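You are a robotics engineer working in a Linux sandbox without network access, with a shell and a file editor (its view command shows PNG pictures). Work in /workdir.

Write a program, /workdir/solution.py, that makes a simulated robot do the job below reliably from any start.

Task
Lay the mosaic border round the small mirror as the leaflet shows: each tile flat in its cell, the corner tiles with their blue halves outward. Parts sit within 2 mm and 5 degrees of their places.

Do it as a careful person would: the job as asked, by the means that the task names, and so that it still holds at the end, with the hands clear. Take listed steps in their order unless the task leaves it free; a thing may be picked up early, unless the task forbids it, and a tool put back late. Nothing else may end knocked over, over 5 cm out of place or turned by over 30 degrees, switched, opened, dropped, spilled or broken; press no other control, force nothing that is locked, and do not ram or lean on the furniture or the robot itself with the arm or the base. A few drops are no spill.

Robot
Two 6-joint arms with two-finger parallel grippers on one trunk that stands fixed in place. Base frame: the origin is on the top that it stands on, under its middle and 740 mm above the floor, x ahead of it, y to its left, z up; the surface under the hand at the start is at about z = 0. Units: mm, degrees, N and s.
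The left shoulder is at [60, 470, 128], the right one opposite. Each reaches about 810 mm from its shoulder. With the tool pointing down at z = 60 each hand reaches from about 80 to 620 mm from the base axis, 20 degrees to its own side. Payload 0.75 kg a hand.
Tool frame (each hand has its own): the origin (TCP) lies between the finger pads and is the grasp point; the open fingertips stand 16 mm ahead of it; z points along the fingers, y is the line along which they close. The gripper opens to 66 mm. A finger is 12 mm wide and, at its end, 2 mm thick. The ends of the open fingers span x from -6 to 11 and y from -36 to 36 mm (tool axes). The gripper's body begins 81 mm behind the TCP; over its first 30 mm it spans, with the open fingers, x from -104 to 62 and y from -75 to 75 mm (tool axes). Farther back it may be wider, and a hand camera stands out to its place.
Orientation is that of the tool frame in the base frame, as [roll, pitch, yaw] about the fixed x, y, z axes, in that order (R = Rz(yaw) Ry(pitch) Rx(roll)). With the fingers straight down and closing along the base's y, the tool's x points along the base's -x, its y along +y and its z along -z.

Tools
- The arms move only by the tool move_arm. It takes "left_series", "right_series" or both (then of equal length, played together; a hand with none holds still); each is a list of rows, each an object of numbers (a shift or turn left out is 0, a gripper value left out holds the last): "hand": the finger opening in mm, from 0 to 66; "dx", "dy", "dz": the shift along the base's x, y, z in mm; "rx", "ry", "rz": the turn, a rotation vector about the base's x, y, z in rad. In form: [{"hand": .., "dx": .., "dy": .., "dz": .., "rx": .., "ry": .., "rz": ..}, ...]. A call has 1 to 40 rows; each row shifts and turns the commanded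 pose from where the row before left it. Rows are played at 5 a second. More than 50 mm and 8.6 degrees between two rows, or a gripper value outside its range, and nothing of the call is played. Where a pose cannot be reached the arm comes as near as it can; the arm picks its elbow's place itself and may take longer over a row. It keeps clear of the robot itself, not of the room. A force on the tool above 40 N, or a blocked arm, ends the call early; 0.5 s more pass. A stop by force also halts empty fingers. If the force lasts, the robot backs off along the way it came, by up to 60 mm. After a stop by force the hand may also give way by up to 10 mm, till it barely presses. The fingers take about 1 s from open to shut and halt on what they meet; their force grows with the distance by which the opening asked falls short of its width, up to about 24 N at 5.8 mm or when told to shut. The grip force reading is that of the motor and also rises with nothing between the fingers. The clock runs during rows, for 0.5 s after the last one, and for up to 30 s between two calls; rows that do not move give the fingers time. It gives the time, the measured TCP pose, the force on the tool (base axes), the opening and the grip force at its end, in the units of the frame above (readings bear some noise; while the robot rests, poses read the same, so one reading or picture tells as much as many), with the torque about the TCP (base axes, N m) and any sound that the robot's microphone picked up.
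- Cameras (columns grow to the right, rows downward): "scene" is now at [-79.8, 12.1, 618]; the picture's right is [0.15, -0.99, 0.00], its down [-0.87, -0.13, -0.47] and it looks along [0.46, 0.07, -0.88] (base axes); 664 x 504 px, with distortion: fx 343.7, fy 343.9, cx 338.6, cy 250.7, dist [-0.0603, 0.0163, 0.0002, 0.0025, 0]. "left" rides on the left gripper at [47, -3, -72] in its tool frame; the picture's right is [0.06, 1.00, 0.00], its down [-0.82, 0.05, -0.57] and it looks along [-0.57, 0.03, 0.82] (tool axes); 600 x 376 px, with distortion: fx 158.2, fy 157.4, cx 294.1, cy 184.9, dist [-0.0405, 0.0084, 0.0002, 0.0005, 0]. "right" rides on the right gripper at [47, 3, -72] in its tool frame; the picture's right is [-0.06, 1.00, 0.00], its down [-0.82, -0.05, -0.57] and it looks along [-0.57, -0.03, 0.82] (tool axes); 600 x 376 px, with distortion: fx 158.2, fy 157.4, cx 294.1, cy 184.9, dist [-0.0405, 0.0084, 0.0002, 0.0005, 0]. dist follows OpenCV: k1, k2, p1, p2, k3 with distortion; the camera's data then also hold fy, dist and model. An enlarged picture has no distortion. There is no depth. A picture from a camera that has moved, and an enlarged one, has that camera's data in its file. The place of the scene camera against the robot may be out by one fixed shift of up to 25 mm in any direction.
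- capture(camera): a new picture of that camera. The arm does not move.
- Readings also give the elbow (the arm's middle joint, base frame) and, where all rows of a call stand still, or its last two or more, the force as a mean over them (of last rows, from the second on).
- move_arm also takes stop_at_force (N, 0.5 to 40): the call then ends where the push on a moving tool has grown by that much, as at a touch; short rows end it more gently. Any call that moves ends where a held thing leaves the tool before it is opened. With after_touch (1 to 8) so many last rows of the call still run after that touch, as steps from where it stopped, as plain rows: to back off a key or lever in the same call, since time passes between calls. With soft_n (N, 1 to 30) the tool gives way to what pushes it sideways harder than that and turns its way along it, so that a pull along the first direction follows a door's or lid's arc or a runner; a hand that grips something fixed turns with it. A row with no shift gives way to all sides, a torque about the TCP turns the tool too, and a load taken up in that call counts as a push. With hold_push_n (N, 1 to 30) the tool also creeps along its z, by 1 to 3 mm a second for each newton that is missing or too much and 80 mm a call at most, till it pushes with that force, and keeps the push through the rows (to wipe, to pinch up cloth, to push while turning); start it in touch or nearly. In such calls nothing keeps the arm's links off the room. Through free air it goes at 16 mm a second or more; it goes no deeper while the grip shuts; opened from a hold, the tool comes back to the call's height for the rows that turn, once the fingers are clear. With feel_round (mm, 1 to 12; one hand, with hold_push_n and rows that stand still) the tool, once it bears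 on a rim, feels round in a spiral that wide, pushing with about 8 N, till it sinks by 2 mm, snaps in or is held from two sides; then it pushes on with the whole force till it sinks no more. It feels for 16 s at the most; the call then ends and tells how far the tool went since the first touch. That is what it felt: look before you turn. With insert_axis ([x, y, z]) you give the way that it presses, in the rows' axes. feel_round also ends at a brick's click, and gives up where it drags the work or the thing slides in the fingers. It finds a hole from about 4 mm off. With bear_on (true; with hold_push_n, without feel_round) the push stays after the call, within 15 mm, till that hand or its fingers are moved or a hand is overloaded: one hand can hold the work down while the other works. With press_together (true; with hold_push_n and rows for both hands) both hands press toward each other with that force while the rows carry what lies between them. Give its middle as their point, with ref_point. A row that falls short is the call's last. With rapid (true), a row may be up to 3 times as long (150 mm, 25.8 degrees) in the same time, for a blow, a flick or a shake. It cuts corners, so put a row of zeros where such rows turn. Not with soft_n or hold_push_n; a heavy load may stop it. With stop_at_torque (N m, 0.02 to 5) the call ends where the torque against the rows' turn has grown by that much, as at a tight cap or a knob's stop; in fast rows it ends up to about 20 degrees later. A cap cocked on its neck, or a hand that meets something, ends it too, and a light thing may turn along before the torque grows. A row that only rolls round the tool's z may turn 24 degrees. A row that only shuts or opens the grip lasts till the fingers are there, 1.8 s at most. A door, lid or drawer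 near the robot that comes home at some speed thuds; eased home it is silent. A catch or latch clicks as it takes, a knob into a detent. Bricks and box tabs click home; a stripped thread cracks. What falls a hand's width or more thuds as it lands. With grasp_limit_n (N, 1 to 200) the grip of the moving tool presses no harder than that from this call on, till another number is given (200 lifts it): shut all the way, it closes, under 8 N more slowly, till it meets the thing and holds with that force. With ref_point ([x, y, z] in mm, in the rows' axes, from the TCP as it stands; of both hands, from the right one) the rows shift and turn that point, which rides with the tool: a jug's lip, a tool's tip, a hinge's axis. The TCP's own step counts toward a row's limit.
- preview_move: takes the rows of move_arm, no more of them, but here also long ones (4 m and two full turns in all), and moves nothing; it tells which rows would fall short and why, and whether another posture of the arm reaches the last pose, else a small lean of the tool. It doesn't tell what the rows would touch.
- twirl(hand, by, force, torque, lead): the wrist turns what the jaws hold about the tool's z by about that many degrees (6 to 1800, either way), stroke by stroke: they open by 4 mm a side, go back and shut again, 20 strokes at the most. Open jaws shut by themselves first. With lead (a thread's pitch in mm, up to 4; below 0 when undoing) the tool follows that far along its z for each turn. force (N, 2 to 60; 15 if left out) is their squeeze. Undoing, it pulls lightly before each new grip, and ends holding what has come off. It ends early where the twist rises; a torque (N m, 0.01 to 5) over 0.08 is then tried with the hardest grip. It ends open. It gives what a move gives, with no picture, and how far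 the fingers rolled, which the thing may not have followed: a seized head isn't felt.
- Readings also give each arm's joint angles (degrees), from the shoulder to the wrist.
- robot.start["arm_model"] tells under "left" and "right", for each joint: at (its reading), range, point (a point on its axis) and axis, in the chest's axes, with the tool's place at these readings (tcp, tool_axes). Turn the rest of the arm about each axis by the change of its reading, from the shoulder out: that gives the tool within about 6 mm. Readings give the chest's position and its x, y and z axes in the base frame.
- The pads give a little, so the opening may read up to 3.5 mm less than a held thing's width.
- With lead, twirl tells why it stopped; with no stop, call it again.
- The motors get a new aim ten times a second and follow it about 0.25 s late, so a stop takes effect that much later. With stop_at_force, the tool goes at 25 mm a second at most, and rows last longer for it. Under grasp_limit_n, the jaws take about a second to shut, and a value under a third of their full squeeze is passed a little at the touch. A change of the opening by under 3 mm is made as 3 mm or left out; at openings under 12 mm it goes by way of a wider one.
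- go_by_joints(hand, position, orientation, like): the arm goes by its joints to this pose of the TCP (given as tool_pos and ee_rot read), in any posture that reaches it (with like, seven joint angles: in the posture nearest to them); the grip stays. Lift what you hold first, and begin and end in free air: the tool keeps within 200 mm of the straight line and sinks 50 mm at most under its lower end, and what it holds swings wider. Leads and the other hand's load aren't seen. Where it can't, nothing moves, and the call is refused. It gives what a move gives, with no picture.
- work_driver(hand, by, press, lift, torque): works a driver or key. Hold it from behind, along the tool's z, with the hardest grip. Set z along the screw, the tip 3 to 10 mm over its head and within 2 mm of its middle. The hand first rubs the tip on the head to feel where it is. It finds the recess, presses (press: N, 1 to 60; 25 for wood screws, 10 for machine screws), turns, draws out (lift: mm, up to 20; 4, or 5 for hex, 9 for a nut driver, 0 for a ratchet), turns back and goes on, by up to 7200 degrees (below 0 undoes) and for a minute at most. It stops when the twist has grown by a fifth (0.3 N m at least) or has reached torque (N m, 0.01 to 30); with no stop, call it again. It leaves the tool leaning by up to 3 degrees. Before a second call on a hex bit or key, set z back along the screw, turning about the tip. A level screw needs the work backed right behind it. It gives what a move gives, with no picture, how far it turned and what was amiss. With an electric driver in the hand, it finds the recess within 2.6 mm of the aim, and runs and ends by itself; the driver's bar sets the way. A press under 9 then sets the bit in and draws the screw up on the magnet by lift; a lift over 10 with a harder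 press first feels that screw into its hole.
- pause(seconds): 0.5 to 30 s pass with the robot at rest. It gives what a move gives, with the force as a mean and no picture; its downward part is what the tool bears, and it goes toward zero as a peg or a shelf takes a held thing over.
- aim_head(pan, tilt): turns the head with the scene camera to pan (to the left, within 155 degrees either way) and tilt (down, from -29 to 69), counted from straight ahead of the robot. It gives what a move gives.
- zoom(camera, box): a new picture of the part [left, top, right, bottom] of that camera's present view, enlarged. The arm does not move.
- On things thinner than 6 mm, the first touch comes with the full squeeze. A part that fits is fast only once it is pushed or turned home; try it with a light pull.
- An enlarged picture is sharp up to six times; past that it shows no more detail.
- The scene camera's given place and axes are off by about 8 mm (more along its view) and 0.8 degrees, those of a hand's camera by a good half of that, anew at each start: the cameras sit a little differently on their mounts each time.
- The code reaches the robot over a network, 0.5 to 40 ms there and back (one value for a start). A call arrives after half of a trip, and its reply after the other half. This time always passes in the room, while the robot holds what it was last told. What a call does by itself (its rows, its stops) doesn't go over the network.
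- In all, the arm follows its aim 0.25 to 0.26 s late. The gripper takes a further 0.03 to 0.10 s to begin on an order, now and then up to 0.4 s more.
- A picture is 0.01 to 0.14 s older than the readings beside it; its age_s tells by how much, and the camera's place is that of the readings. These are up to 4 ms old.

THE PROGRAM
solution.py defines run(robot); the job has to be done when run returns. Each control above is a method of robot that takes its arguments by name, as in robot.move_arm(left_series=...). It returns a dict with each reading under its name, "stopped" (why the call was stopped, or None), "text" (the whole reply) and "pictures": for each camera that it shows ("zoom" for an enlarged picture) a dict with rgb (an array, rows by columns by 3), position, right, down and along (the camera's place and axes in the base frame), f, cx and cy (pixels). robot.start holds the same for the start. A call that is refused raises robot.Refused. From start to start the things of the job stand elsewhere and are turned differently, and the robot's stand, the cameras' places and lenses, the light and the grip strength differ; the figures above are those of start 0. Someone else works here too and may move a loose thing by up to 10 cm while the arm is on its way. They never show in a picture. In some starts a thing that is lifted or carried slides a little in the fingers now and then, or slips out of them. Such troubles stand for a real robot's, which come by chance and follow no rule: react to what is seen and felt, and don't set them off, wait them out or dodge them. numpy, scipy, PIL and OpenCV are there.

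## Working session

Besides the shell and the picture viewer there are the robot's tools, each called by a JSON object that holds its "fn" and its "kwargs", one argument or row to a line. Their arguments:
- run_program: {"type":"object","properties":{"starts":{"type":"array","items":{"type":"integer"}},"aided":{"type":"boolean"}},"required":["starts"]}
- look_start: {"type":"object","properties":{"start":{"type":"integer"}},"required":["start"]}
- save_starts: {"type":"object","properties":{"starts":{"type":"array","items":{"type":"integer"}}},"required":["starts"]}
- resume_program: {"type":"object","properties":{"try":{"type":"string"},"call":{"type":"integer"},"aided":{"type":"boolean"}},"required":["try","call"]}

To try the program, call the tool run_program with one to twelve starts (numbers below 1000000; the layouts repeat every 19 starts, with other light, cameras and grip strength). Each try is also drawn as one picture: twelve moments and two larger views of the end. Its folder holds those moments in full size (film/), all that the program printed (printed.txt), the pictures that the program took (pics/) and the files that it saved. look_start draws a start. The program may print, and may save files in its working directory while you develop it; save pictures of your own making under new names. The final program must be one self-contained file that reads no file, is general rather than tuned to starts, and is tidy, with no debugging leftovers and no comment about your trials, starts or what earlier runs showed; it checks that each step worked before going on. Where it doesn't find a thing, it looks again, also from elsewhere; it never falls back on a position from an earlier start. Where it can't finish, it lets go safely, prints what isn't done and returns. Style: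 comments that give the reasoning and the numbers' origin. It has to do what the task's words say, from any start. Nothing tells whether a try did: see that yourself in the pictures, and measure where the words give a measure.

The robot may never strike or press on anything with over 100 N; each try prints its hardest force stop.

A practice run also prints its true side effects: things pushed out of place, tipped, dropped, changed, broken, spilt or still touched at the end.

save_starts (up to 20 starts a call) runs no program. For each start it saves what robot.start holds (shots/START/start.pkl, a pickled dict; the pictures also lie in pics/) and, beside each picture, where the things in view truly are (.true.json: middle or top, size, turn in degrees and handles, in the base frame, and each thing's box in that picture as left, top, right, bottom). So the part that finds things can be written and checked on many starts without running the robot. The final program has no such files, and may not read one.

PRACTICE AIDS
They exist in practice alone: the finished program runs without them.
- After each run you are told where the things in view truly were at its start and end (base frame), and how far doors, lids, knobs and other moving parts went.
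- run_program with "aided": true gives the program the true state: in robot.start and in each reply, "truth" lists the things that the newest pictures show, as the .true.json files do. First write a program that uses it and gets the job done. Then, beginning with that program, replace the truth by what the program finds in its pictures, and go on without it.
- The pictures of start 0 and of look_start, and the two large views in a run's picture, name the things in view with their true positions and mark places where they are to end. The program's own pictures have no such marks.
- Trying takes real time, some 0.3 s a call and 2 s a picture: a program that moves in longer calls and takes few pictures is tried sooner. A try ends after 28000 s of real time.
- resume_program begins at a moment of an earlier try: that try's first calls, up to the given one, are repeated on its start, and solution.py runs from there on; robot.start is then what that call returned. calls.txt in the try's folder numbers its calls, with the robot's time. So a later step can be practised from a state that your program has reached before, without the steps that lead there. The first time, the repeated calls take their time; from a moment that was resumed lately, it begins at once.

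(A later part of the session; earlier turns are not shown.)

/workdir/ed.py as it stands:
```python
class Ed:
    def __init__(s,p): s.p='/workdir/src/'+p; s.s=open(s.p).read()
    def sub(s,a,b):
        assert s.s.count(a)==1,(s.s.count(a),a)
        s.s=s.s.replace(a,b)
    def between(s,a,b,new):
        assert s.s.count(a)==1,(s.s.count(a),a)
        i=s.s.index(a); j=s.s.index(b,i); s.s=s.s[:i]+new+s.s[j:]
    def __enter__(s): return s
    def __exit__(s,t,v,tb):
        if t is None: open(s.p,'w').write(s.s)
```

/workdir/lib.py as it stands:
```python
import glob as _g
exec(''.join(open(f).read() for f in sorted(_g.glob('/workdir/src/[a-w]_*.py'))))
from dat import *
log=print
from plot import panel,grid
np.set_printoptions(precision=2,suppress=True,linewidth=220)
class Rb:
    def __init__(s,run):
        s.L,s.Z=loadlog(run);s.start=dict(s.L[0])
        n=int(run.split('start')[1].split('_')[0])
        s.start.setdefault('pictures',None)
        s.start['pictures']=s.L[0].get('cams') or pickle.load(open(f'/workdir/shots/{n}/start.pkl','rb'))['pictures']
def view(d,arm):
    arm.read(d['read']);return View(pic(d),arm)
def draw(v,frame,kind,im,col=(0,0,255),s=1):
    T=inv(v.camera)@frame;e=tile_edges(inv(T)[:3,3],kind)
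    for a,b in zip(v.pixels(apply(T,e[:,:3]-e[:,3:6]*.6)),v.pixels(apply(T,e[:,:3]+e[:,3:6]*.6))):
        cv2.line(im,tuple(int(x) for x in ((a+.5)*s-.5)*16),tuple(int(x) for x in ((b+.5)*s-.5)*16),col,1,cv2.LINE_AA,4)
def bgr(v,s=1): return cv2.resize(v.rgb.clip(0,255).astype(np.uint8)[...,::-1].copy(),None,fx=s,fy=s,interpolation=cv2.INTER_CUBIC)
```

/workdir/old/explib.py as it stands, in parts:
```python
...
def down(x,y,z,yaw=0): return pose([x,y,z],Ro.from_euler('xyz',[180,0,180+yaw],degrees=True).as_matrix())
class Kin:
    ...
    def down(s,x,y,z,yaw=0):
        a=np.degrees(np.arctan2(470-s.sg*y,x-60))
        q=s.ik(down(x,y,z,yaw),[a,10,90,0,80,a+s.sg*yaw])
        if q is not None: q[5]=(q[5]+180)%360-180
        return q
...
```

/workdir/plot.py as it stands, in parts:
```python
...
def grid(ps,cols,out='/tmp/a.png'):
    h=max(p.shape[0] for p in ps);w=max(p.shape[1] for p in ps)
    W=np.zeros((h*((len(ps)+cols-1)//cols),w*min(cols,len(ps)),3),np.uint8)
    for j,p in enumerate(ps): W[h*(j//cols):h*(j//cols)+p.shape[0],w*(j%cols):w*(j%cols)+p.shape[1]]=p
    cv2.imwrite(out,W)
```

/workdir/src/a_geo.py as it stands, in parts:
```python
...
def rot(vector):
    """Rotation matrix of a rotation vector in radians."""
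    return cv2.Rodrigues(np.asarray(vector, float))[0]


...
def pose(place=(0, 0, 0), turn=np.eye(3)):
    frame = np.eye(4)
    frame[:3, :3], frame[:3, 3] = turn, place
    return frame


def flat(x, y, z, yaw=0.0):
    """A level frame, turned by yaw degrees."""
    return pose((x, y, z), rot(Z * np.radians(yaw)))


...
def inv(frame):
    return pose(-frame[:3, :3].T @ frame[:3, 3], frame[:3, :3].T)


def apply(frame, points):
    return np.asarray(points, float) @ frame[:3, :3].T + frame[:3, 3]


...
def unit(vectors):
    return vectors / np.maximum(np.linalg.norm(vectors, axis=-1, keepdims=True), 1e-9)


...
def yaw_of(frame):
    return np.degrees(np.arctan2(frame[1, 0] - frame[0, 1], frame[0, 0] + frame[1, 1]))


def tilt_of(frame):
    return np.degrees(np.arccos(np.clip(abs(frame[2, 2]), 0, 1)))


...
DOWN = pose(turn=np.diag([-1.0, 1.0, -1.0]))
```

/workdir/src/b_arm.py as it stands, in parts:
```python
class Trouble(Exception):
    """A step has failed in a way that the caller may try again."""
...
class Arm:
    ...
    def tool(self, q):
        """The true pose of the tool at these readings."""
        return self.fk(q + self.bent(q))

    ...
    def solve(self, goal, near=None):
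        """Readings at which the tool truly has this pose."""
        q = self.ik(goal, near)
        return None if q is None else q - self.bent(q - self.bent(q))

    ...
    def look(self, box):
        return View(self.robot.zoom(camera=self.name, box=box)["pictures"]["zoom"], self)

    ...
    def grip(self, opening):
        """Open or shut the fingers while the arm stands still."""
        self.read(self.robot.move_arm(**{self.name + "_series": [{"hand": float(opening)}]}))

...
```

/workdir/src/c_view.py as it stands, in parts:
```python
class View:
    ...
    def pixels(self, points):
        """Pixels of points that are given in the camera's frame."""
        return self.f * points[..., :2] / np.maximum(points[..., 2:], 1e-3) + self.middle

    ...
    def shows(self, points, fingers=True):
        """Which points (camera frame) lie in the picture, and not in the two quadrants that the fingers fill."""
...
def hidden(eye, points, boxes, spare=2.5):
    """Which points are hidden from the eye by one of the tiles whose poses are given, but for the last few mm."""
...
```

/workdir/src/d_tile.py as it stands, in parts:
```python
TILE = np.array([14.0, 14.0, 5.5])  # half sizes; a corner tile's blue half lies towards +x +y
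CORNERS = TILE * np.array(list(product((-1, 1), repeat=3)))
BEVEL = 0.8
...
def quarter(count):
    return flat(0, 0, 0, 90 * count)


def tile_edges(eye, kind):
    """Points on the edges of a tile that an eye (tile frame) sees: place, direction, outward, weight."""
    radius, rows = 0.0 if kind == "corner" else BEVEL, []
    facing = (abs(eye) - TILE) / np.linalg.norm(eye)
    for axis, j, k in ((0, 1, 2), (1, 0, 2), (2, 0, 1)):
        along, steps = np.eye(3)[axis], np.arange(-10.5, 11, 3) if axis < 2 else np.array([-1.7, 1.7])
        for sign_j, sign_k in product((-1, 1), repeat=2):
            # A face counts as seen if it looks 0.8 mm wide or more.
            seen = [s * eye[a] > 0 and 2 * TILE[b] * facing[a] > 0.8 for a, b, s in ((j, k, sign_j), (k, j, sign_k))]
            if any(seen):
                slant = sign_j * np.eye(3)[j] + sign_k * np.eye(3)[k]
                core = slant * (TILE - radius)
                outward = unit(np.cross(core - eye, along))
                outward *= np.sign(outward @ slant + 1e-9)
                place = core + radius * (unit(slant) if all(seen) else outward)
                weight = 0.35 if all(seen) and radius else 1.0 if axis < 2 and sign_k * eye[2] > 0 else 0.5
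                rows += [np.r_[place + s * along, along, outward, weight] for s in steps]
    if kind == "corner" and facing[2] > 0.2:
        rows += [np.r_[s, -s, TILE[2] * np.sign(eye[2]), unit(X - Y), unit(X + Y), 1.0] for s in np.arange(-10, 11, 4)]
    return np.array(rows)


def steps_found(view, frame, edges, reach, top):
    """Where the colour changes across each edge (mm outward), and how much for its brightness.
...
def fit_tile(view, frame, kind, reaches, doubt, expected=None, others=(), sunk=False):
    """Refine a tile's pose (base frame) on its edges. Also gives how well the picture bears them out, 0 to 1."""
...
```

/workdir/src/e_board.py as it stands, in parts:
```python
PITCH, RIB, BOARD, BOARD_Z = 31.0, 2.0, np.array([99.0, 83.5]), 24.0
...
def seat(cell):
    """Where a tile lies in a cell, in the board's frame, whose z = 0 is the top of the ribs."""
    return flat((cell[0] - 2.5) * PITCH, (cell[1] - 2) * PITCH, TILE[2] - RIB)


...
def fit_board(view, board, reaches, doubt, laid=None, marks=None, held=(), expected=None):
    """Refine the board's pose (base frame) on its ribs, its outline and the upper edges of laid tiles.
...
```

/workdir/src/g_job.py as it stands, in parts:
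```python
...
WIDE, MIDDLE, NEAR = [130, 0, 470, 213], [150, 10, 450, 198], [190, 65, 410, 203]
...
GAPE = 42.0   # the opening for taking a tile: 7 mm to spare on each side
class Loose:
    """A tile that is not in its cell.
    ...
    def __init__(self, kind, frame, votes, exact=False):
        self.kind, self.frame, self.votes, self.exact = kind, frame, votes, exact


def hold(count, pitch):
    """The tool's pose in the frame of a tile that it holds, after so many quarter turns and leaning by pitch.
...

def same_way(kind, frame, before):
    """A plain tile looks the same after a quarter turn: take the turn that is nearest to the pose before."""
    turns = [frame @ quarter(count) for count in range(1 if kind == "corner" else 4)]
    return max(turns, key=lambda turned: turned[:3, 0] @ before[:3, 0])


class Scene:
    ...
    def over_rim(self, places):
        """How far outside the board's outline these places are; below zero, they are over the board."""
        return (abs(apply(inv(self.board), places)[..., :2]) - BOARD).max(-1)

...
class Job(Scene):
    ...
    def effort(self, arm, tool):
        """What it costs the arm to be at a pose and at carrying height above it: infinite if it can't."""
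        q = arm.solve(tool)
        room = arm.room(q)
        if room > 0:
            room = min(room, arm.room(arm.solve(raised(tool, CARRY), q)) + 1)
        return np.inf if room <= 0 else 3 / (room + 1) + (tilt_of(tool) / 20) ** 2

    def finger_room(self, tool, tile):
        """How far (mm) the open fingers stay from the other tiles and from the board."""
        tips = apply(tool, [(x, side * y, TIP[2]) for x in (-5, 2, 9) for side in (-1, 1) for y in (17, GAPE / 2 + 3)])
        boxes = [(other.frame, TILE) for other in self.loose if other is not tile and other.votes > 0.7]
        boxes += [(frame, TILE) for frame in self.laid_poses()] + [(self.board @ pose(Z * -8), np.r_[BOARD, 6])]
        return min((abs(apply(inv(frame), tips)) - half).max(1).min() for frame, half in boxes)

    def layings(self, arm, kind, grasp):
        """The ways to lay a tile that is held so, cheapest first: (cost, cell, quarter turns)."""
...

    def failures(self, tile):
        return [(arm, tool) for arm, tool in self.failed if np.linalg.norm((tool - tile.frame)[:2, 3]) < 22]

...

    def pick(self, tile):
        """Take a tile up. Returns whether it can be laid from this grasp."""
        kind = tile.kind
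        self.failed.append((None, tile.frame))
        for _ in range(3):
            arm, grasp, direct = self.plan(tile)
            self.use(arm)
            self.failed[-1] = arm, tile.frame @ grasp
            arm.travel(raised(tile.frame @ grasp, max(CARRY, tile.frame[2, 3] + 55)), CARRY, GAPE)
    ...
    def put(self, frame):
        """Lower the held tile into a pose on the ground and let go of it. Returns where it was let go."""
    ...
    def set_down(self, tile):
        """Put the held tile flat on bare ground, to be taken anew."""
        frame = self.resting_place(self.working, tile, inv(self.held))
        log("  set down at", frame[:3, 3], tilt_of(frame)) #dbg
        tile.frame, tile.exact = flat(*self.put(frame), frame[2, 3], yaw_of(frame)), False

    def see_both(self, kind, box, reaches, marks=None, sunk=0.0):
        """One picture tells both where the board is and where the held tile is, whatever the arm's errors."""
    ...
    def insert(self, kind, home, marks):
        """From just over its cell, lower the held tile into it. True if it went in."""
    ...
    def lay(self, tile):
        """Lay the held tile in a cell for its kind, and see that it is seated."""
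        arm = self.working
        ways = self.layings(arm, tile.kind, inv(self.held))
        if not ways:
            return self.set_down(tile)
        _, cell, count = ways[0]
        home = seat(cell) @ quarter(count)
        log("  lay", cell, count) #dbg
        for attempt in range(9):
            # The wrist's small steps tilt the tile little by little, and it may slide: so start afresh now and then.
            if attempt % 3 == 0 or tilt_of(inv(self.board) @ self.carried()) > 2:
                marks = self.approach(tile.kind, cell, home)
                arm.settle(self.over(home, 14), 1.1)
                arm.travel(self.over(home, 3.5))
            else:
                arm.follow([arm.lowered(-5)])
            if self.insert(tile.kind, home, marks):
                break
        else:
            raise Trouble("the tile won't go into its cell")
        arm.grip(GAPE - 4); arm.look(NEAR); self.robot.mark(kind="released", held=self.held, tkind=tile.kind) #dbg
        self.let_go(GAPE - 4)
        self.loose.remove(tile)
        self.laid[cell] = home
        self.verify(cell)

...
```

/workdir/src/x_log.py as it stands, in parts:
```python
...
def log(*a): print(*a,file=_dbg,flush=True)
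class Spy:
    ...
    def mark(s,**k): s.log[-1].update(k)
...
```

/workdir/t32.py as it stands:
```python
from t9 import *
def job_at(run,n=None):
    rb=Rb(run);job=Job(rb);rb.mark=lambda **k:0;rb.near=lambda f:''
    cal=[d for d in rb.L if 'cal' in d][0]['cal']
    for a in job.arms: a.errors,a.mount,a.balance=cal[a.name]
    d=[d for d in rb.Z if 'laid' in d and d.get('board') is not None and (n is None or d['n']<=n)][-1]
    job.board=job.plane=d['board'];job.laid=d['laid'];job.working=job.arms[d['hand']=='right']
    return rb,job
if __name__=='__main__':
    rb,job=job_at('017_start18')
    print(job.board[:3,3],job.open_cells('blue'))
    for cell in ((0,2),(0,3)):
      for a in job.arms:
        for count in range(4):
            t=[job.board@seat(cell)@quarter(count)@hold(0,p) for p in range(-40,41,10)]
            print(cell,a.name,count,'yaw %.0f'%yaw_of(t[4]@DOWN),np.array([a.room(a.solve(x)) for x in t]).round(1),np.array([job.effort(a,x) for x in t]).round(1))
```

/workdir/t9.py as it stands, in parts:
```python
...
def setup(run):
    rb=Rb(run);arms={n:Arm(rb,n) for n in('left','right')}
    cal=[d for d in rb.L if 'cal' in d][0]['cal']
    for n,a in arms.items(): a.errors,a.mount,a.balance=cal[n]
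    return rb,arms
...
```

```bash
cd /workdir && cat > t34.py <<'E'
# residuals per edge of a seated tile in 'released' pictures
from t9 import *
import collections
A=collections.defaultdict(list)
ims=[]
for run in sys.argv[1:]:
    rb,arms=setup(run)
    Zs=rb.Z
    for a,b in zip(Zs,Zs[1:]):
        if b['kind']!='released' or a['kind']!='both': continue
        arm=arms[a['hand']];va=view(a,arm);vb=view(b,arm);kind=a['tkind']
        board=a['board'];tile=arm.tool(va.q)@a['held']
        on=inv(board)@tile;laid=a['laid']
        bb,_,ag,tr=fit_board(vb,board,(2,1.2,.8),(2,2,1,.3,.3,.7),laid,None,[tile],board)
        start=bb@flat(on[0,3],on[1,3],TILE[2]-RIB,yaw_of(on))
        oth=[bb@f for f in laid.values()]
        fr,borne,_=fit_tile(vb,start,kind,(1.5,.8,.6),(1,1,.01,.01,.01,2),others=oth)
        seen=inv(vb.camera)@fr;eye=inv(seen)[:3,3]
        e=tile_edges(eye,kind)
        e=e[vb.shows(apply(seen,e[:,:3]),False)&~hidden(vb.camera[:3,3],apply(fr,e[:,:3]),oth)]
        place,height,pixel=steps_found(vb,seen,e,.8,e[:,2]>4)
        t=inv(fr)@arm.tool(vb.q);x=t[:3,0];y=t[:3,1]
        def cls(r):
            if abs(r[5])>.5: return 'vert'
            if abs(abs(r[3])-abs(r[4]))<.1: return 'diag'
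            if abs(r[3:6]@y)>.7: return ('near' if r[:3]@x>0 else 'far')+('top' if r[2]>0 else 'foot')
            return 'side'+('top' if r[2]>0 else 'foot')
        c=np.array([cls(r) for r in e])
        for k in set(c):
            m=(c==k)&(height>.05)
            if m.sum()>2: A[kind,k].append(place[m].mean())
        if kind in('corner','white') and len(ims)<6 and (len(ims)<3)==(kind=='corner'):
            im=bgr(vb,3);draw(vb,fr,kind,im,s=3);p=(vb.pixels(seen[:3,3])*3).astype(int);ims.append(im[max(p[1]-260,0):p[1]+260,p[0]-280:p[0]+280])
print(pixel,vb.f)
for k in sorted(A): print(k,len(A[k]),'%.2f +- %.2f'%(np.median(A[k]),np.std(A[k])))
grid(ims,3)
E
python3 t34.py 017_start12 017_start2 017_start4 017_start6 017_start10 017_start18
```

```text
0.23307350159561083 414.8
('blue', np.str_('fartop')) 26 0.00 +- 0.04
('blue', np.str_('nearfoot')) 6 -0.07 +- 0.21
('blue', np.str_('neartop')) 26 -0.11 +- 0.24
('blue', np.str_('sidetop')) 26 0.07 +- 0.13
('blue', np.str_('vert')) 17 0.04 +- 0.15
('corner', np.str_('diag')) 24 -0.05 +- 0.04
('corner', np.str_('fartop')) 24 -0.06 +- 0.14
('corner', np.str_('nearfoot')) 24 -0.35 +- 0.39
('corner', np.str_('neartop')) 24 -0.05 +- 0.06
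('corner', np.str_('sidetop')) 24 -0.11 +- 0.05
('corner', np.str_('vert')) 24 -0.19 +- 0.08
('teal', np.str_('fartop')) 24 -0.01 +- 0.03
('teal', np.str_('nearfoot')) 22 -0.06 +- 0.19
('teal', np.str_('neartop')) 24 -0.11 +- 0.26
('teal', np.str_('sidetop')) 24 -0.02 +- 0.12
('teal', np.str_('vert')) 23 0.02 +- 0.16
('white', np.str_('fartop')) 10 0.03 +- 0.02
('white', np.str_('neartop')) 10 0.25 +- 0.22
('white', np.str_('sidetop')) 10 -0.09 +- 0.13
('white', np.str_('vert')) 4 0.07 +- 0.19
('yellow', np.str_('fartop')) 26 -0.00 +- 0.03
('yellow', np.str_('nearfoot')) 24 -0.06 +- 0.15
('yellow', np.str_('neartop')) 25 0.07 +- 0.21
('yellow', np.str_('sidetop')) 26 -0.04 +- 0.09
('yellow', np.str_('vert')) 25 0.03 +- 0.10
```

View /tmp/a.png

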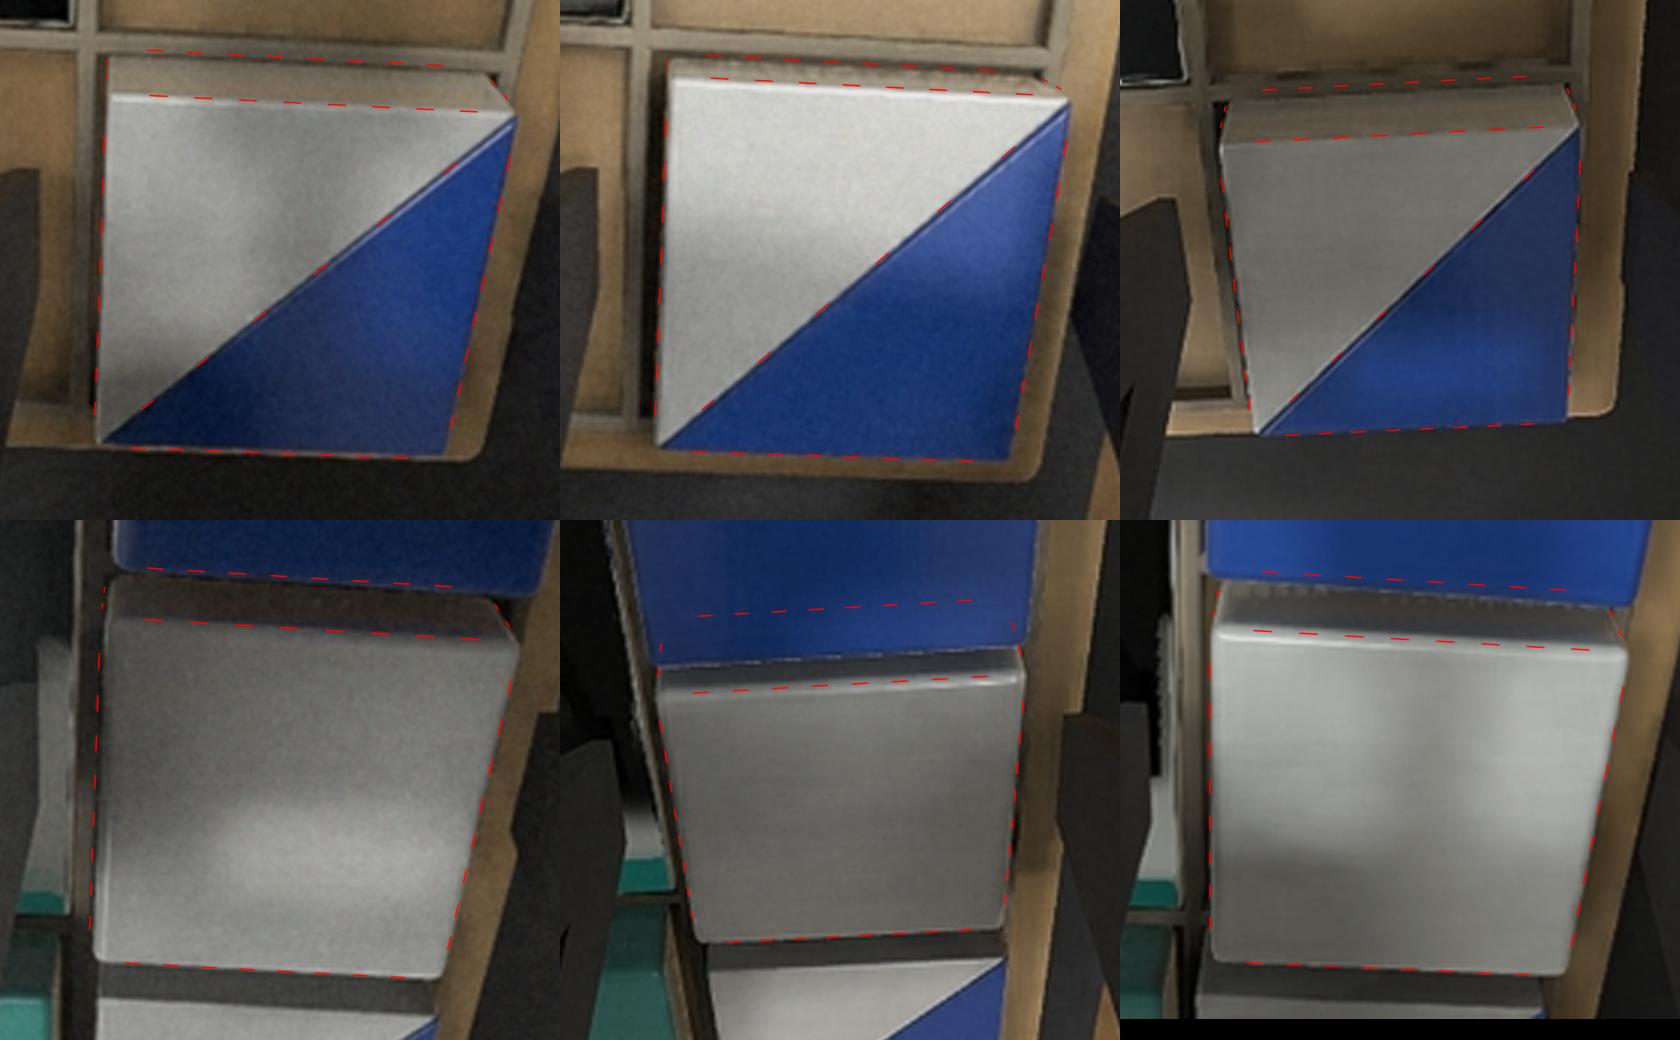

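```bash
cd /workdir && cat > /tmp/e1.py <<'E'
import sys; sys.path.insert(0,'/workdir')
from ed import Ed
with Ed('d_tile.py') as e:
    e.sub('''    radius, rows = 0.0 if kind == "corner" else BEVEL, []
''','''    # Measured on seated tiles: a corner tile has sharp edges and looks 0.1 mm smaller all round.
    (radius, inset), rows = (0.0, 0.1) if kind == "corner" else (BEVEL, 0.0), []
''')
    e.sub("core = slant * (TILE - radius)","core = slant * (TILE - radius - inset)")
with Ed('g_job.py') as e:
    e.sub('''        self.kind, self.frame, self.votes, self.exact = kind, frame, votes, exact
''','''        self.kind, self.frame, self.votes, self.exact = kind, frame, votes, exact
        self.moves = 0  # how often it has been set down to be taken anew
''')
    e.sub('''def same_way(kind''','''def lean_cost(pitch):
    """An upright grasp is best. Leaning far the one way, the hand camera sees the tile's face edge-on."""
    return (pitch / 25) ** 2 + max(-pitch - 20, 0) / 15


def same_way(kind''')
    e.between('''    def failures(self, tile):''','''    def pick(self, tile):''','''    def onward(self, kind):
        """For each arm, quarter turn and lean of a grasp from which a flat tile can be laid: what laying costs."""
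        costs = {}
        for arm, count, pitch in product(self.arms, range(4), range(-30, 31, 10)):
            ways = self.layings(arm, kind, hold(count, pitch))
            if ways:
                costs[arm, count, pitch] = ways[0][0]
        if not costs:
            raise Trouble(f"the cells for {kind} tiles are out of reach")
        return costs

    def failures(self, tile):
        return [(arm, tool) for arm, tool in self.failed if np.linalg.norm((tool - tile.frame)[:2, 3]) < 22]

    def plan(self, tile):
        """The best way to take a tile: the arm, the grasp, and whether to lay it from that grasp or set it down."""
        best, failures, onward = (np.inf,), self.failures(tile), self.onward(tile.kind)
        # After setting down, it still has to be taken at some lean and laid. No tile should go round in circles.
        detour = 3 * (1 + tile.moves) + min(cost + 2.5 * lean_cost(pitch) for (_, _, pitch), cost in onward.items())
        for pitch in sorted(range(-90, 91, 10), key=abs):
            for arm, count in product(self.arms, range(4)):
                grasp = hold(count, pitch)
                tool = tile.frame @ grasp
                # The fingers square a tile up only about their own line: one that leans must be set down first.
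                rest = min(onward.get((arm, count, pitch), np.inf), detour) if tilt_of(tile.frame) < 12 else detour
                cost = rest + lean_cost(pitch) + 0.2 * (arm is not self.working)
                cost += 2 * sum(arm is other and tool[:3, 0] @ before[:3, 0] > 0.8 for other, before in failures)
                if cost < best[0] and tilt_of(tool) <= 36 and tool[2, 2] < 0:
                    cost += self.effort(arm, tool) + np.clip(3 - self.finger_room(tool, tile), 0, 8) * 3
                    if cost < best[0]:
                        best = cost, arm, grasp, rest < detour
        if best[0] == np.inf:
            raise Trouble("a tile is out of reach")
        log("  plan", best[1].name, "%.1f" % best[0], best[3], "tool yaw %.0f tilt %.0f" % (yaw_of(tile.frame @ best[2] @ DOWN), tilt_of(tile.frame @ best[2]))) #dbg
        return best[1:]

    def resting_place(self, arm, tile, grasp):
        """A pose in which to set a tile down on bare ground, from where some arm can take it and lay it."""
        onward = sorted(self.onward(tile.kind).items(), key=lambda item: item[1] + 2.5 * lean_cost(item[0][2]))[:12]
        helpers = {helper for (helper, _, _), _ in onward}
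        others = np.array([other.frame[:2, 3] for other in self.loose if other is not tile] + [(0, 0)])
        spots = []
        for depth, bare in self.bare.items():
            places = self.ground[::3, ::3][bare[::3, ::3]] * (1, 1, 0) + Z * (self.board[2, 3] - depth + TILE[2])
            reach = {a: np.linalg.norm((places - a.shoulder)[:, :2], axis=1) for a in self.arms}
            room = np.minimum(np.linalg.norm(places[:, None, :2] - others, axis=2).min(1) - 14, self.over_rim(places))
            farthest = np.maximum(reach[arm], np.min([reach[a] for a in helpers], axis=0))
            # Between 300 and 520 mm from its shoulder, a hand can turn freely.
            cost = (np.linalg.norm(places - tile.frame[:3, 3], axis=1) / 200 + np.maximum(45 - room, 0) / 4
                    + np.maximum(farthest - 520, 0) / 15 + np.maximum(300 - reach[arm], 0) / 15)
            spots += list(zip(cost[room > 28], places[room > 28]))
        for _, place in sorted(spots, key=lambda spot: spot[0])[:60:2]:
            options = []
            for yaw in range(0, 360, 45):
                # The hand leans by 25 degrees at most; the tile then tips the rest of the way by itself.
                level = flat(*place, yaw)
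                tool = level @ grasp
                lean = unit(np.cross(tool[:3, 2], -Z)) * np.radians(max(tilt_of(tool) - 25, 0))
                frame = pose(place, rot(lean) @ level[:3, :3])
                frame[2, 3] += place[2] - TILE[2] - apply(frame, CORNERS)[:, 2].min()
                cost = self.effort(arm, frame @ grasp)
                if cost < np.inf:
                    cost += abs(arm.solve(frame @ grasp)[5] - arm.q[5]) / 200
                    cost += min(rest + lean_cost(pitch) + self.effort(helper, level @ hold(count, pitch))
                                for (helper, count, pitch), rest in onward)
                    options.append((cost, frame))
            cost, frame = min(options, key=lambda option: option[0], default=(np.inf, None))
            if cost < np.inf:
                return frame
        raise Trouble("there is no room to set a tile down")

''')
    e.sub('''        tile.frame, tile.exact = flat(*self.put(frame), frame[2, 3], yaw_of(frame)), False
''','''        tile.frame, tile.exact = flat(*self.put(frame), frame[2, 3], yaw_of(frame)), False
        tile.moves += 1
''')
    e.sub('''        home = seat(cell) @ quarter(count)
        log("  lay"''','''        # Measured on seated tiles: they end up 0.4 mm farther to the camera's side than they seemed when held.
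        home = seat(cell) @ quarter(count) @ pose(self.held[0, :3] * (-0.4, -0.4, 0))
        log("  lay"''')
    e.sub("        self.laid[cell] = home\n","        self.laid[cell] = seat(cell) @ quarter(count)\n")
    e.sub('''        arm.grip(GAPE - 4); arm.look(NEAR); self.robot.mark(kind="released", held=self.held, tkind=tile.kind) #dbg
''','')
E
python3 /tmp/e1.py && cat > t35.py <<'E'
from t32 import *
import time
rb,job=job_at('017_start18')
t=Loose('blue',flat(330,200,15.5,20),3);job.loose=[t]
t0=time.time();print(job.plan(t)[2],time.time()-t0)
t.frame=flat(400,-100,15.5,20);print(job.plan(t)[2])
print({(a.name,c,p):round(v,1) for (a,c,p),v in job.onward('blue').items() if c==0})
E
python3 t35.py; sed -n 400,416p runs/017_start10/dbg.txt; echo; sed -n 466,482p runs/017_start10/dbg.txt; echo; sed -n 545,560p runs/017_start10/dbg.txt
```

```text
  plan left 4.0 True tool yaw 110 tilt 20
True 0.24075698852539062
  plan right 3.8 True tool yaw -160 tilt 20
True
{('left', 0, 20): np.float64(1.8), ('left', 0, 30): np.float64(3.8), ('right', 0, 20): np.float64(1.8), ('right', 0, 30): np.float64(3.8)}
   held [ 2.84 -0.03 13.12] change [ 0.03  0.   -0.  ] [-0.23  0.16  0.18] borne 0.76 open 26.9
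   board change [-0.04  0.14  0.09] [-0.05 -0.02  0.  ] z 0.1 26 29
   low [-0.06 -0.68  5.48  0.34  0.38  0.13]
   held [ 2.77  0.   13.12] change [-0.07 -0.03 -0.  ] [-0.25 -0.13  0.02] borne 0.75 open 26.9
   board change [-0.03  0.26 -1.95] [ 0.18 -0.18 -0.01] z -0.9 27 30
   down [-0.39  0.58  1.32  0.89  0.46  0.15] out 0.71 top 1.65 push 0.1
   board change [-0.9  -0.36 -0.43] [-1.04 -2.11 -0.28] z -2.3 85 105
   lie (0, 1) [-0.47  0.72 -0.34] yaw 0.3 tilt 2.6 0.90 yellow 0.98
   board change [-0.19  0.37 -1.01] [0.33 0.13 0.36] z -3.4 85 98
   lie (0, 1) [-0.43  0.57  0.12] yaw 0.6 tilt 2.5 0.98 yellow 1.00
   check (0, 1) [-0.59  0.74  0.25] yaw 0.3 tilt 2.5 True True TRUE yellow d 7 tilt 5 z [15.0, 28.0]
   board change [ 0.58 -0.77 -0.06] [ 0.17  0.82 -0.62] z -3.4 56 80
   lie (0, 1) [-0.14  0.92 -0.37] yaw 1.1 tilt 6.3 0.91 yellow 0.86
   board change [-0.22  0.44  0.93] [ 0.62 -0.51 -0.02] z -2.5 96 110
   lie (0, 1) [-0.19 -0.94 -1.6 ] yaw 0.7 tilt 2.9 0.99 yellow 1.00
   check (0, 1) [-0.55  1.31  0.52] yaw 1.1 tilt 2.9 True True TRUE yellow d 8 tilt 5 z [15.0, 28.0]
   PERCHED (0, 1) TRUE yellow d 8 tilt 5 z [15.0, 28.0]

   low [-0.11  0.58  4.6   0.7  -0.02  0.38]
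   held [ 2.42  0.33 13.98] change [ 0.27 -0.03  0.38] [-0.24  0.22  0.34] borne 0.70 open 26.9
   board change [-0.17  0.04 -0.19] [0.01 0.04 0.03] z -0.5 34 34
   low [ 0.25 -0.67  6.19 -0.69 -0.59  0.26]
   held [ 1.94  0.28 14.55] change [-0.43  0.04 -0.6 ] [ 0.14 -0.31 -0.23] borne 0.69 open 26.9
   board change [-0.03  0.04  0.11] [ 0.02 -0.04  0.02] z -0.4 33 33
   down [ 0.33  0.09  0.92  0.2  -0.35  0.02] out 0.36 top 1.05 push -0.2
   board change [-0.11 -0.13  0.18] [-0.27 -0.02 -0.09] z -0.2 124 130
   lie (5, 2) [0.11 2.35 1.38] yaw -0.0 tilt 4.4 0.95 blue 1.00
   board change [0.02 0.33 0.14] [-0.02 -0.13 -0.21] z -0.1 58 65
   lie (5, 2) [-1.09  2.53  2.02] yaw 0.5 tilt 5.4 0.98 blue 1.00
   check (5, 2) [0.54 2.06 0.39] yaw -0.0 tilt 5.4 True True TRUE blue d 8 tilt 6 z [22.0, 36.0]
   board change [-0.07 -0.28  0.01] [-0.07  0.13  0.21] z -0.1 101 111
   lie (5, 2) [0.25 2.23 0.82] yaw 0.2 tilt 3.7 0.97 blue 1.00
   board change [ 1.2   0.69 -0.71] [-0.79  0.32 -0.99] z -0.8 68 88
   lie (5, 2) [-0.06  2.5   0.87] yaw -2.5 tilt 3.7 0.56 blue 1.00
   PERCHED (5, 2) TRUE blue d 9 tilt 6 z [22.0, 36.0]

   held [ 1.96 -0.16 14.92] change [ 0.15  0.52 -0.88] [-4.91  0.91 -0.96] borne 0.80 open 26.9
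  lay (3, 0) 3
   held [ 1.95 -0.24 15.09] change [ 0.09  0.03 -0.17] [0.3  0.05 0.68] borne 0.90 open 26.9
   board change [0.89 0.18 1.06] [ 0.01  0.5  -0.02] z 0.4 41 45
   mark (5, 0) [-0.56  0.62] was [-0.17  0.44] 0.97 11.4
   mark (1, 0) [ 0.75 -0.5 ] was [ 0.75 -0.5 ] 0.00 0.0
   mark (4, 0) [0.13 0.35] was [-0.46  0.27] 0.89 3.6
   mark (2, 0) [ 0.71 -0.03] was [ 1.   -0.49] 0.71 7.3
   held [ 1.58 -0.31 15.74] change [ 0.07  0.42 -0.62] [ 0.47 -0.34  0.32] borne 0.82 open 26.9
   board change [ 0.   -0.29 -0.42] [ 0.19 -0.25 -0.02] z 0.0 7 7
TROUBLE the board isn't where it was call 724
   board [223.17 -11.07  22.54] 8.4 0.2 (170, 206)
  set down at [ 351.   -132.     14.04] 0.0
   board [223.02 -11.24  22.53] 8.5 0.1 (233, 254)
  loose blue [ 349. -135.] 4.0 TRUE blue d 9 tilt 0 z [10.0, 21.0]
  loose blue [ 238. -187.] 2.0 TRUE yellow d 113 tilt 0 z [22.0, 33.0]
```

```bash
cd /workdir && sed -n 508,530p runs/017_start18/dbg.txt; echo; sed -n 300,318p runs/017_start2/dbg.txt; echo; sed -n 560,578p runs/017_start6/dbg.txt; echo; sed -n 596,615p runs/017_start6/dbg.txt;  echo; sed -n 705,770p runs/017_start6/dbg.txt
```

```text
   board change [ 0.05 -0.14  0.16] [-0.02  0.17  0.01] z 0.0 14 16
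   low [-0.76  0.19  0.7  -0.22 -0.01 -0.35]
   held [ 1.86 -0.05 19.62] change [0.3  0.03 0.28] [-0.05 -0.45  0.04] borne 0.79 open 26.8
   board change [0.13 0.03 0.21] [ 0.01 -0.   -0.24] z 0.2 14 16
   low [-0.03  0.36  4.94  0.33  0.06  0.04]
   held [ 2.33 -0.01 19.6 ] change [-0.47  0.05 -0.04] [0.21 0.57 0.07] borne 0.79 open 26.8
   board change [ 0.19  0.44 -0.14] [-0.01  0.01 -0.08] z 0.1 14 16
   down [ 0.46  0.68  2.39 -0.17 -0.43  0.13] out 0.70 top 2.54 push -2.3
   board change [-0.11 -0.28 -0.43] [ 0.06 -0.06  0.34] z -0.4 102 112
   lie (2, 4) [1.25 0.83 0.51] yaw 1.8 tilt 4.9 0.96 blue 1.00
   board change [ 1.11 -0.9   0.5 ] [ 0.2  -0.13 -0.74] z 0.1 31 34
   lie (2, 4) [0.73 1.84 0.36] yaw 2.4 tilt 5.8 0.97 blue 1.00
   check (2, 4) [0.65 0.46 2.01] yaw 1.8 tilt 5.8 True True TRUE blue d 1 tilt 10 z [17.0, 33.0]
   board change [ 0.43  0.98 -1.48] [-0.49 -0.06  1.05] z -1.3 64 64
   lie (2, 4) [ 0.37  0.77 -0.25] yaw 1.3 tilt 4.0 0.98 blue 0.83
   board change [-0.91 -0.33  1.07] [ 0.01  0.12 -0.28] z -0.3 66 72
   lie (2, 4) [2.05 0.78 0.78] yaw 1.6 tilt 6.3 0.95 blue 1.00
   check (2, 4) [0.51 0.21 1.85] yaw 1.3 tilt 6.3 True True TRUE blue d 3 tilt 10 z [17.0, 33.0]
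   PERCHED (2, 4) TRUE blue d 3 tilt 10 z [17.0, 33.0]
blue [167.57  82.56  23.78] call 724
  plan right 0.5 True tool yaw 11 tilt 5
   again [169.29  83.65  24.72] yaw -167.9 tilt 4.1 borne 0.90
   again [169.47  83.72  24.85] yaw -167.5 tilt 5.1 borne 0.93

   board change [ 0.14 -0.26  0.41] [0.05 0.37 0.08] z -0.6 29 29
   low [-0.57  0.79  4.27 -1.14 -0.45 -0.4 ]
   held [ 0.04 -0.37 15.07] change [ 0.01 -0.02  0.01] [-0.05  0.    0.07] borne 0.83 open 26.8
   board change [0.05 0.13 0.16] [-0.04 -0.01 -0.13] z -0.4 30 30
   low [-0.8   0.29  5.13 -1.22 -0.39  0.19]
   held [-0.04 -0.39 14.86] change [-0.08  0.01  0.21] [0.12 0.46 0.04] borne 0.85 open 26.8
   board change [ 0.17  0.   -0.19] [-0.01 -0.05  0.02] z -0.4 33 33
   down [ 0.46 -0.57  0.11 -1.25 -1.06  0.21] out 0.74 top 0.68 push -0.9
   board change [ 0.03 -0.05  0.78] [-0.    0.18  0.01] z 0.2 113 123
   lie (5, 3) [ 0.17 -1.42  0.34] yaw -0.0 tilt 5.6 1.00 yellow 1.00
   board change [ 0.2  -0.53 -1.45] [ 0.1  -0.18  0.05] z -1.3 85 90
   lie (5, 3) [ 0.42 -1.34  0.88] yaw 0.6 tilt 4.5 0.99 yellow 1.00
   check (5, 3) [ 0.1  -1.02  1.17] yaw -0.0 tilt 4.5 True True TRUE yellow d 8 tilt 5 z [22.0, 36.0]
   board change [-0.34  0.54  0.68] [ 0.01  0.07 -0.06] z -0.6 107 112
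   lie (5, 3) [ 0.24 -1.39  0.52] yaw -0.0 tilt 4.1 0.99 yellow 1.00
   board change [-0.13 -0.4  -0.32] [ 0.16 -0.05  0.06] z -0.9 67 78
   lie (5, 3) [ 0.7  -1.5   0.61] yaw -0.3 tilt 5.5 0.99 yellow 1.00
   check (5, 3) [ 0.11 -0.97  1.15] yaw -0.0 tilt 5.5 True True TRUE yellow d 8 tilt 5 z [22.0, 36.0]
   PERCHED (5, 3) TRUE yellow d 7 tilt 5 z [22.0, 36.0]

   again [ 286.16 -257.44   16.08] yaw 13.9 tilt 1.7 borne 0.94
   gripped 27.0 off [-0.31 -0.44  0.79]
   held [ 1.36 -0.38 15.95] change [ 0.38  0.95 -1.74] [2.01 0.66 0.44] borne 0.80 open 27.0
  lay (5, 1) 2
   held [ 1.21 -0.28 16.1 ] change [-0.09  0.14 -0.16] [-0.03 -0.04  0.  ] borne 0.84 open 27.0
   board change [0.07 0.32 0.17] [-0.07  0.09  0.06] z 0.2 52 56
   mark (5, 0) [0.15 0.03] was [0.15 0.31] 0.74 5.2
   mark (4, 0) [ 0.04 -0.8 ] was [-0.31 -0.09] 0.60 6.7
   mark (5, 3) [ 0.86 -0.73] was [ 0.52 -0.33] 0.96 4.7
   mark (3, 0) [-0.41 -0.81] was [-0.26 -0.38] 0.80 13.4
   mark (5, 2) [ 0.6  -0.43] was [ 0.33 -0.58] 0.62 10.4
   held [ 1.64 -0.05 15.14] change [-0.25 -0.39  0.97] [0.22 3.76 0.31] borne 0.62 open 27.0
   board change [ 0.18  0.   -0.17] [0.1  0.13 0.  ] z 0.0 8 8
TROUBLE the board isn't where it was call 732
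   board [289.82  -4.74  24.39] -3.0 3.0 (134, 206)
   board [289.4   -3.06  24.66] -3.2 0.3 (173, 204)
  set down at [ 288.   -213.     16.16] 0.0
   board [290.36  -5.28  24.25] -2.9 3.8 (150, 249)
   board [289.48  -3.07  24.78] -3.1 0.2 (228, 247)

   low [-0.37 -0.22  4.44 -4.01 -4.2   0.42]
   held [ 1.34 -0.07 14.06] change [-0.08  0.04 -0.01] [-0.02  0.15  0.21] borne 0.68 open 27.0
   board change [-0.22  0.25 -0.  ] [-0.    0.    0.03] z -0.1 10 10
   low [ 0.37  0.31  4.03 -3.87 -4.24  0.29]
   held [ 1.32 -0.07 14.27] change [-0.02 -0.01 -0.2 ] [0.22 0.71 0.23] borne 0.73 open 27.0
   board change [0.03 0.05 0.11] [ 0.01 -0.02 -0.11] z 0.1 11 11
   down [ 0.34  0.22  3.18 -3.95 -3.28  0.53] out 0.74 top 4.97 push -1.9
   held [ 0.85 -0.03 14.86] change [-0.01 -0.46 -0.6 ] [-0.12 -0.2  -0.31] borne 0.83 open 27.0
   board change [0.39 0.07 0.35] [-0.03 -0.15 -0.05] z 0.4 49 57
   mark (5, 0) [ 0.16 -1.  ] was [ 0.5  -0.45] 0.47 3.0
   mark (4, 0) [-0.16 -0.12] was [-0.31 -0.09] 0.57 5.9
   mark (5, 3) [ 0.89 -2.01] was [ 0.52 -0.33] 0.98 4.1
   mark (5, 2) [ 0.01 -1.48] was [ 0.33 -0.58] 0.69 12.6
   held [ 0.29 -0.29 15.93] change [-0.34 -0.55 -1.05] [-1.31  4.2  -1.23] borne 0.73 open 27.0
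   board change [-0.02 -1.34 -1.39] [ 0.05  0.31 -0.05] z -1.0 28 34
   low [ 0.64  1.63  9.3  -1.12  3.57 -1.14]
TROUBLE something is under the hand call 787
   board [289.16  -3.49  23.9 ] -3.2 0.5 (145, 190)
  set down at [ 333.  -213.    15.4] 0.0
   board [289.04  -3.38  24.87] -3.2 0.3 (219, 237)

   lie (1, 0) [ 0.99 -1.15  0.17] yaw 1.2 tilt 5.6 0.95 white 1.00
   lie (5, 2) [2.28 0.27 0.97] yaw -9.0 tilt 7.9 0.77 blue 0.98
   lie (0, 0) [0.68 0.75 0.23] yaw 0.3 tilt 0.5 0.93 white 0.84
   lie (1, 4) [0.64 0.03 0.01] yaw -0.4 tilt 0.6 0.95 teal 0.95
   lie (3, 0) [-0.31  0.26 -0.39] yaw 0.6 tilt 2.4 0.98 blue 1.00
   lie (5, 0) [ 0.18  0.56 -0.2 ] yaw 1.7 tilt 3.8 0.97 corner 1.00
   lie (5, 3) [ 1.54  0.16 -1.9 ] yaw -0.6 tilt 4.2 0.97 yellow 1.00
   board change [ 0.16  0.52 -0.39] [ 0.06  0.03 -0.02] z -0.4 97 103
   lie (5, 3) [ 0.79 -0.46 -1.1 ] yaw -0.1 tilt 7.5 0.92 yellow 1.00
   board change [-0.12  0.62 -0.38] [-0.12 -0.08  0.01] z -0.8 50 53
   lie (5, 3) [ 2.77 -0.07 -2.19] yaw -0.3 tilt 2.0 0.97 yellow 1.00
   check (5, 3) [ 0.54  0.02 -0.08] yaw -0.1 tilt 2.0 True True TRUE yellow d 5 tilt 0 z [22.0, 33.0]
   LAID (5, 3) TRUE yellow d 6 tilt 0 z [22.0, 33.0]
   board change [-0.22 -0.54  0.3 ] [0.23 0.28 0.03] z -0.5 76 82
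   lie (5, 2) [0.25 1.96 0.48] yaw 1.7 tilt 1.3 0.70 blue 1.00
   board change [ 0.08 -0.07  0.21] [ 0.05 -0.06 -0.07] z -0.3 27 35
   lie (5, 2) [-0.    2.06  0.17] yaw -0.9 tilt 3.6 0.61 blue 1.00
   check (5, 2) [ 0.31  2.29 -0.28] yaw 1.7 tilt 3.6 True True TRUE yellow d 25 tilt 0 z [22.0, 33.0]
   board change [-0.39 -0.22  0.17] [-0.14  0.02  0.02] z -0.1 57 65
   lie (5, 2) [0.62 0.97 4.93] yaw 0.7 tilt 8.8 0.74 blue 0.98
   board change [ 0.32 -0.25 -0.21] [-0.21 -0.07 -0.11] z -0.3 60 68
   lie (5, 2) [-0.09 -0.47  1.39] yaw 0.8 tilt 2.9 0.31 blue 1.00
   PERCHED (5, 2) TRUE yellow d 28 tilt 0 z [22.0, 33.0]
   board change [-0.06  0.52  0.9 ] [-0.09 -0.16  0.34] z 0.6 68 69
   lie (0, 0) [ 0.58  0.56 -0.5 ] yaw 0.1 tilt 1.8 0.99 corner 1.00
   board change [ 0.04  0.08 -0.78] [0.26 0.26 0.06] z -0.2 61 61
   lie (0, 0) [0.47 0.54 0.  ] yaw -0.0 tilt 0.5 0.98 corner 1.00
   check (0, 0) [0.45 0.5  0.01] yaw 0.1 tilt 0.5 True True TRUE two-colour d 3 tilt 0 z [22.0, 33.0]
   LAID (0, 0) TRUE two-colour d 3 tilt 0 z [22.0, 33.0]
   board change [ 0.23 -0.23  0.48] [-0.33 -0.23 -0.01] z 0.3 73 84
   lie (1, 0) [0.18 0.37 0.85] yaw -0.0 tilt 3.1 0.99 teal 1.00
   board change [-0.19 -0.32 -0.58] [ 0.36  0.32 -0.24] z -0.3 55 55
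   lie (1, 0) [0.39 0.28 0.34] yaw 0.1 tilt 0.1 0.97 teal 1.00
   check (1, 0) [0.26 0.05 0.09] yaw -0.0 tilt 0.1 True True TRUE teal d 3 tilt 0 z [22.0, 33.0]
   LAID (1, 0) TRUE teal d 3 tilt 0 z [22.0, 33.0]
   board change [-0.04  0.4   0.42] [-0.31 -0.33  0.03] z 0.1 59 59
   lie (3, 0) [-0.39 -0.44  0.22] yaw -0.3 tilt 0.7 0.97 blue 1.00
   board change [ 0.19 -0.05  0.08] [ 0.23  0.09 -0.03] z 0.2 27 32
   lie (3, 0) [-0.42 -1.29 -0.73] yaw 0.2 tilt 0.2 0.96 blue 1.00
   check (3, 0) [-0.43 -0.52  0.02] yaw -0.3 tilt 0.2 True True TRUE blue d 4 tilt 0 z [22.0, 33.0]
   LAID (3, 0) TRUE blue d 4 tilt 0 z [22.0, 33.0]
   board change [ 0.33  0.45 -0.82] [ 0.03  0.04 -0.  ] z -0.6 90 95
   lie (5, 0) [ 0.37 -0.42 -0.07] yaw 0.1 tilt 1.3 0.99 corner 1.00
   board change [-0.56 -0.33  0.2 ] [ 0.1   0.11 -0.03] z -0.4 64 71
   lie (5, 0) [ 0.32 -0.61 -0.17] yaw 0.0 tilt 0.1 0.98 corner 1.00
   check (5, 0) [ 0.21 -0.44  0.02] yaw 0.1 tilt 0.1 True True TRUE two-colour d 4 tilt 0 z [22.0, 33.0]
   LAID (5, 0) TRUE two-colour d 4 tilt 0 z [22.0, 33.0]
blue [366.76  -8.88  28.17] call 934
  plan right 0.3 True tool yaw 87 tilt 0
   again [366.94 -10.56  31.91] yaw -6.0 tilt 1.5 borne 0.54
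   tile blue [367.5   -3.9   34.16] yaw -4.4 tilt 29.1 borne 0.99 sure 1.00 TRUE yellow d 23 tilt 0 z [22.0, 33.0]
  plan right 4.0 False tool yaw -94 tilt 9
   tile blue [367.18  -4.52  33.32] yaw -4.8 tilt 25.6 borne 0.95 sure 1.00 TRUE yellow d 24 tilt 0 z [22.0, 33.0]
   again [367.21  -3.66  36.4 ] yaw -4.1 tilt 27.4 borne 0.79
   gripped 27.0 off [-0.44 -0.5  -0.57]
   held [-0.14 -0.52 20.28] change [-0.53 -4.06 -3.54] [-2.8   0.03  0.09] borne 0.73 open 27.0
  set down at [ 369.   -141.     15.82] 0.0
blue [ 367.97 -143.12   15.82] call 948
  plan right 0.3 True tool yaw 180 tilt 0
   tile corner [ 362.83 -140.22    5.14] yaw -90.9 tilt 0.6 borne 0.68 sure 0.86 TRUE two-colour d 66 tilt 0 z [22.0, 33.0]
TROUBLE the tile is of another kind call 951
   board [289.34  -3.39  24.47] -3.1 0.1 (210, 227)
  loose blue [ 368. -140.] 4.0 TRUE two-colour d 67 tilt 0 z [22.0, 33.0]
  loose white [246. -23.] 0.4 TRUE yellow d 34 tilt 0 z [22.0, 33.0]
blue [ 368.46 -140.48   15.47] call 967
  plan right 0.5 True tool yaw -93 tilt 0
```

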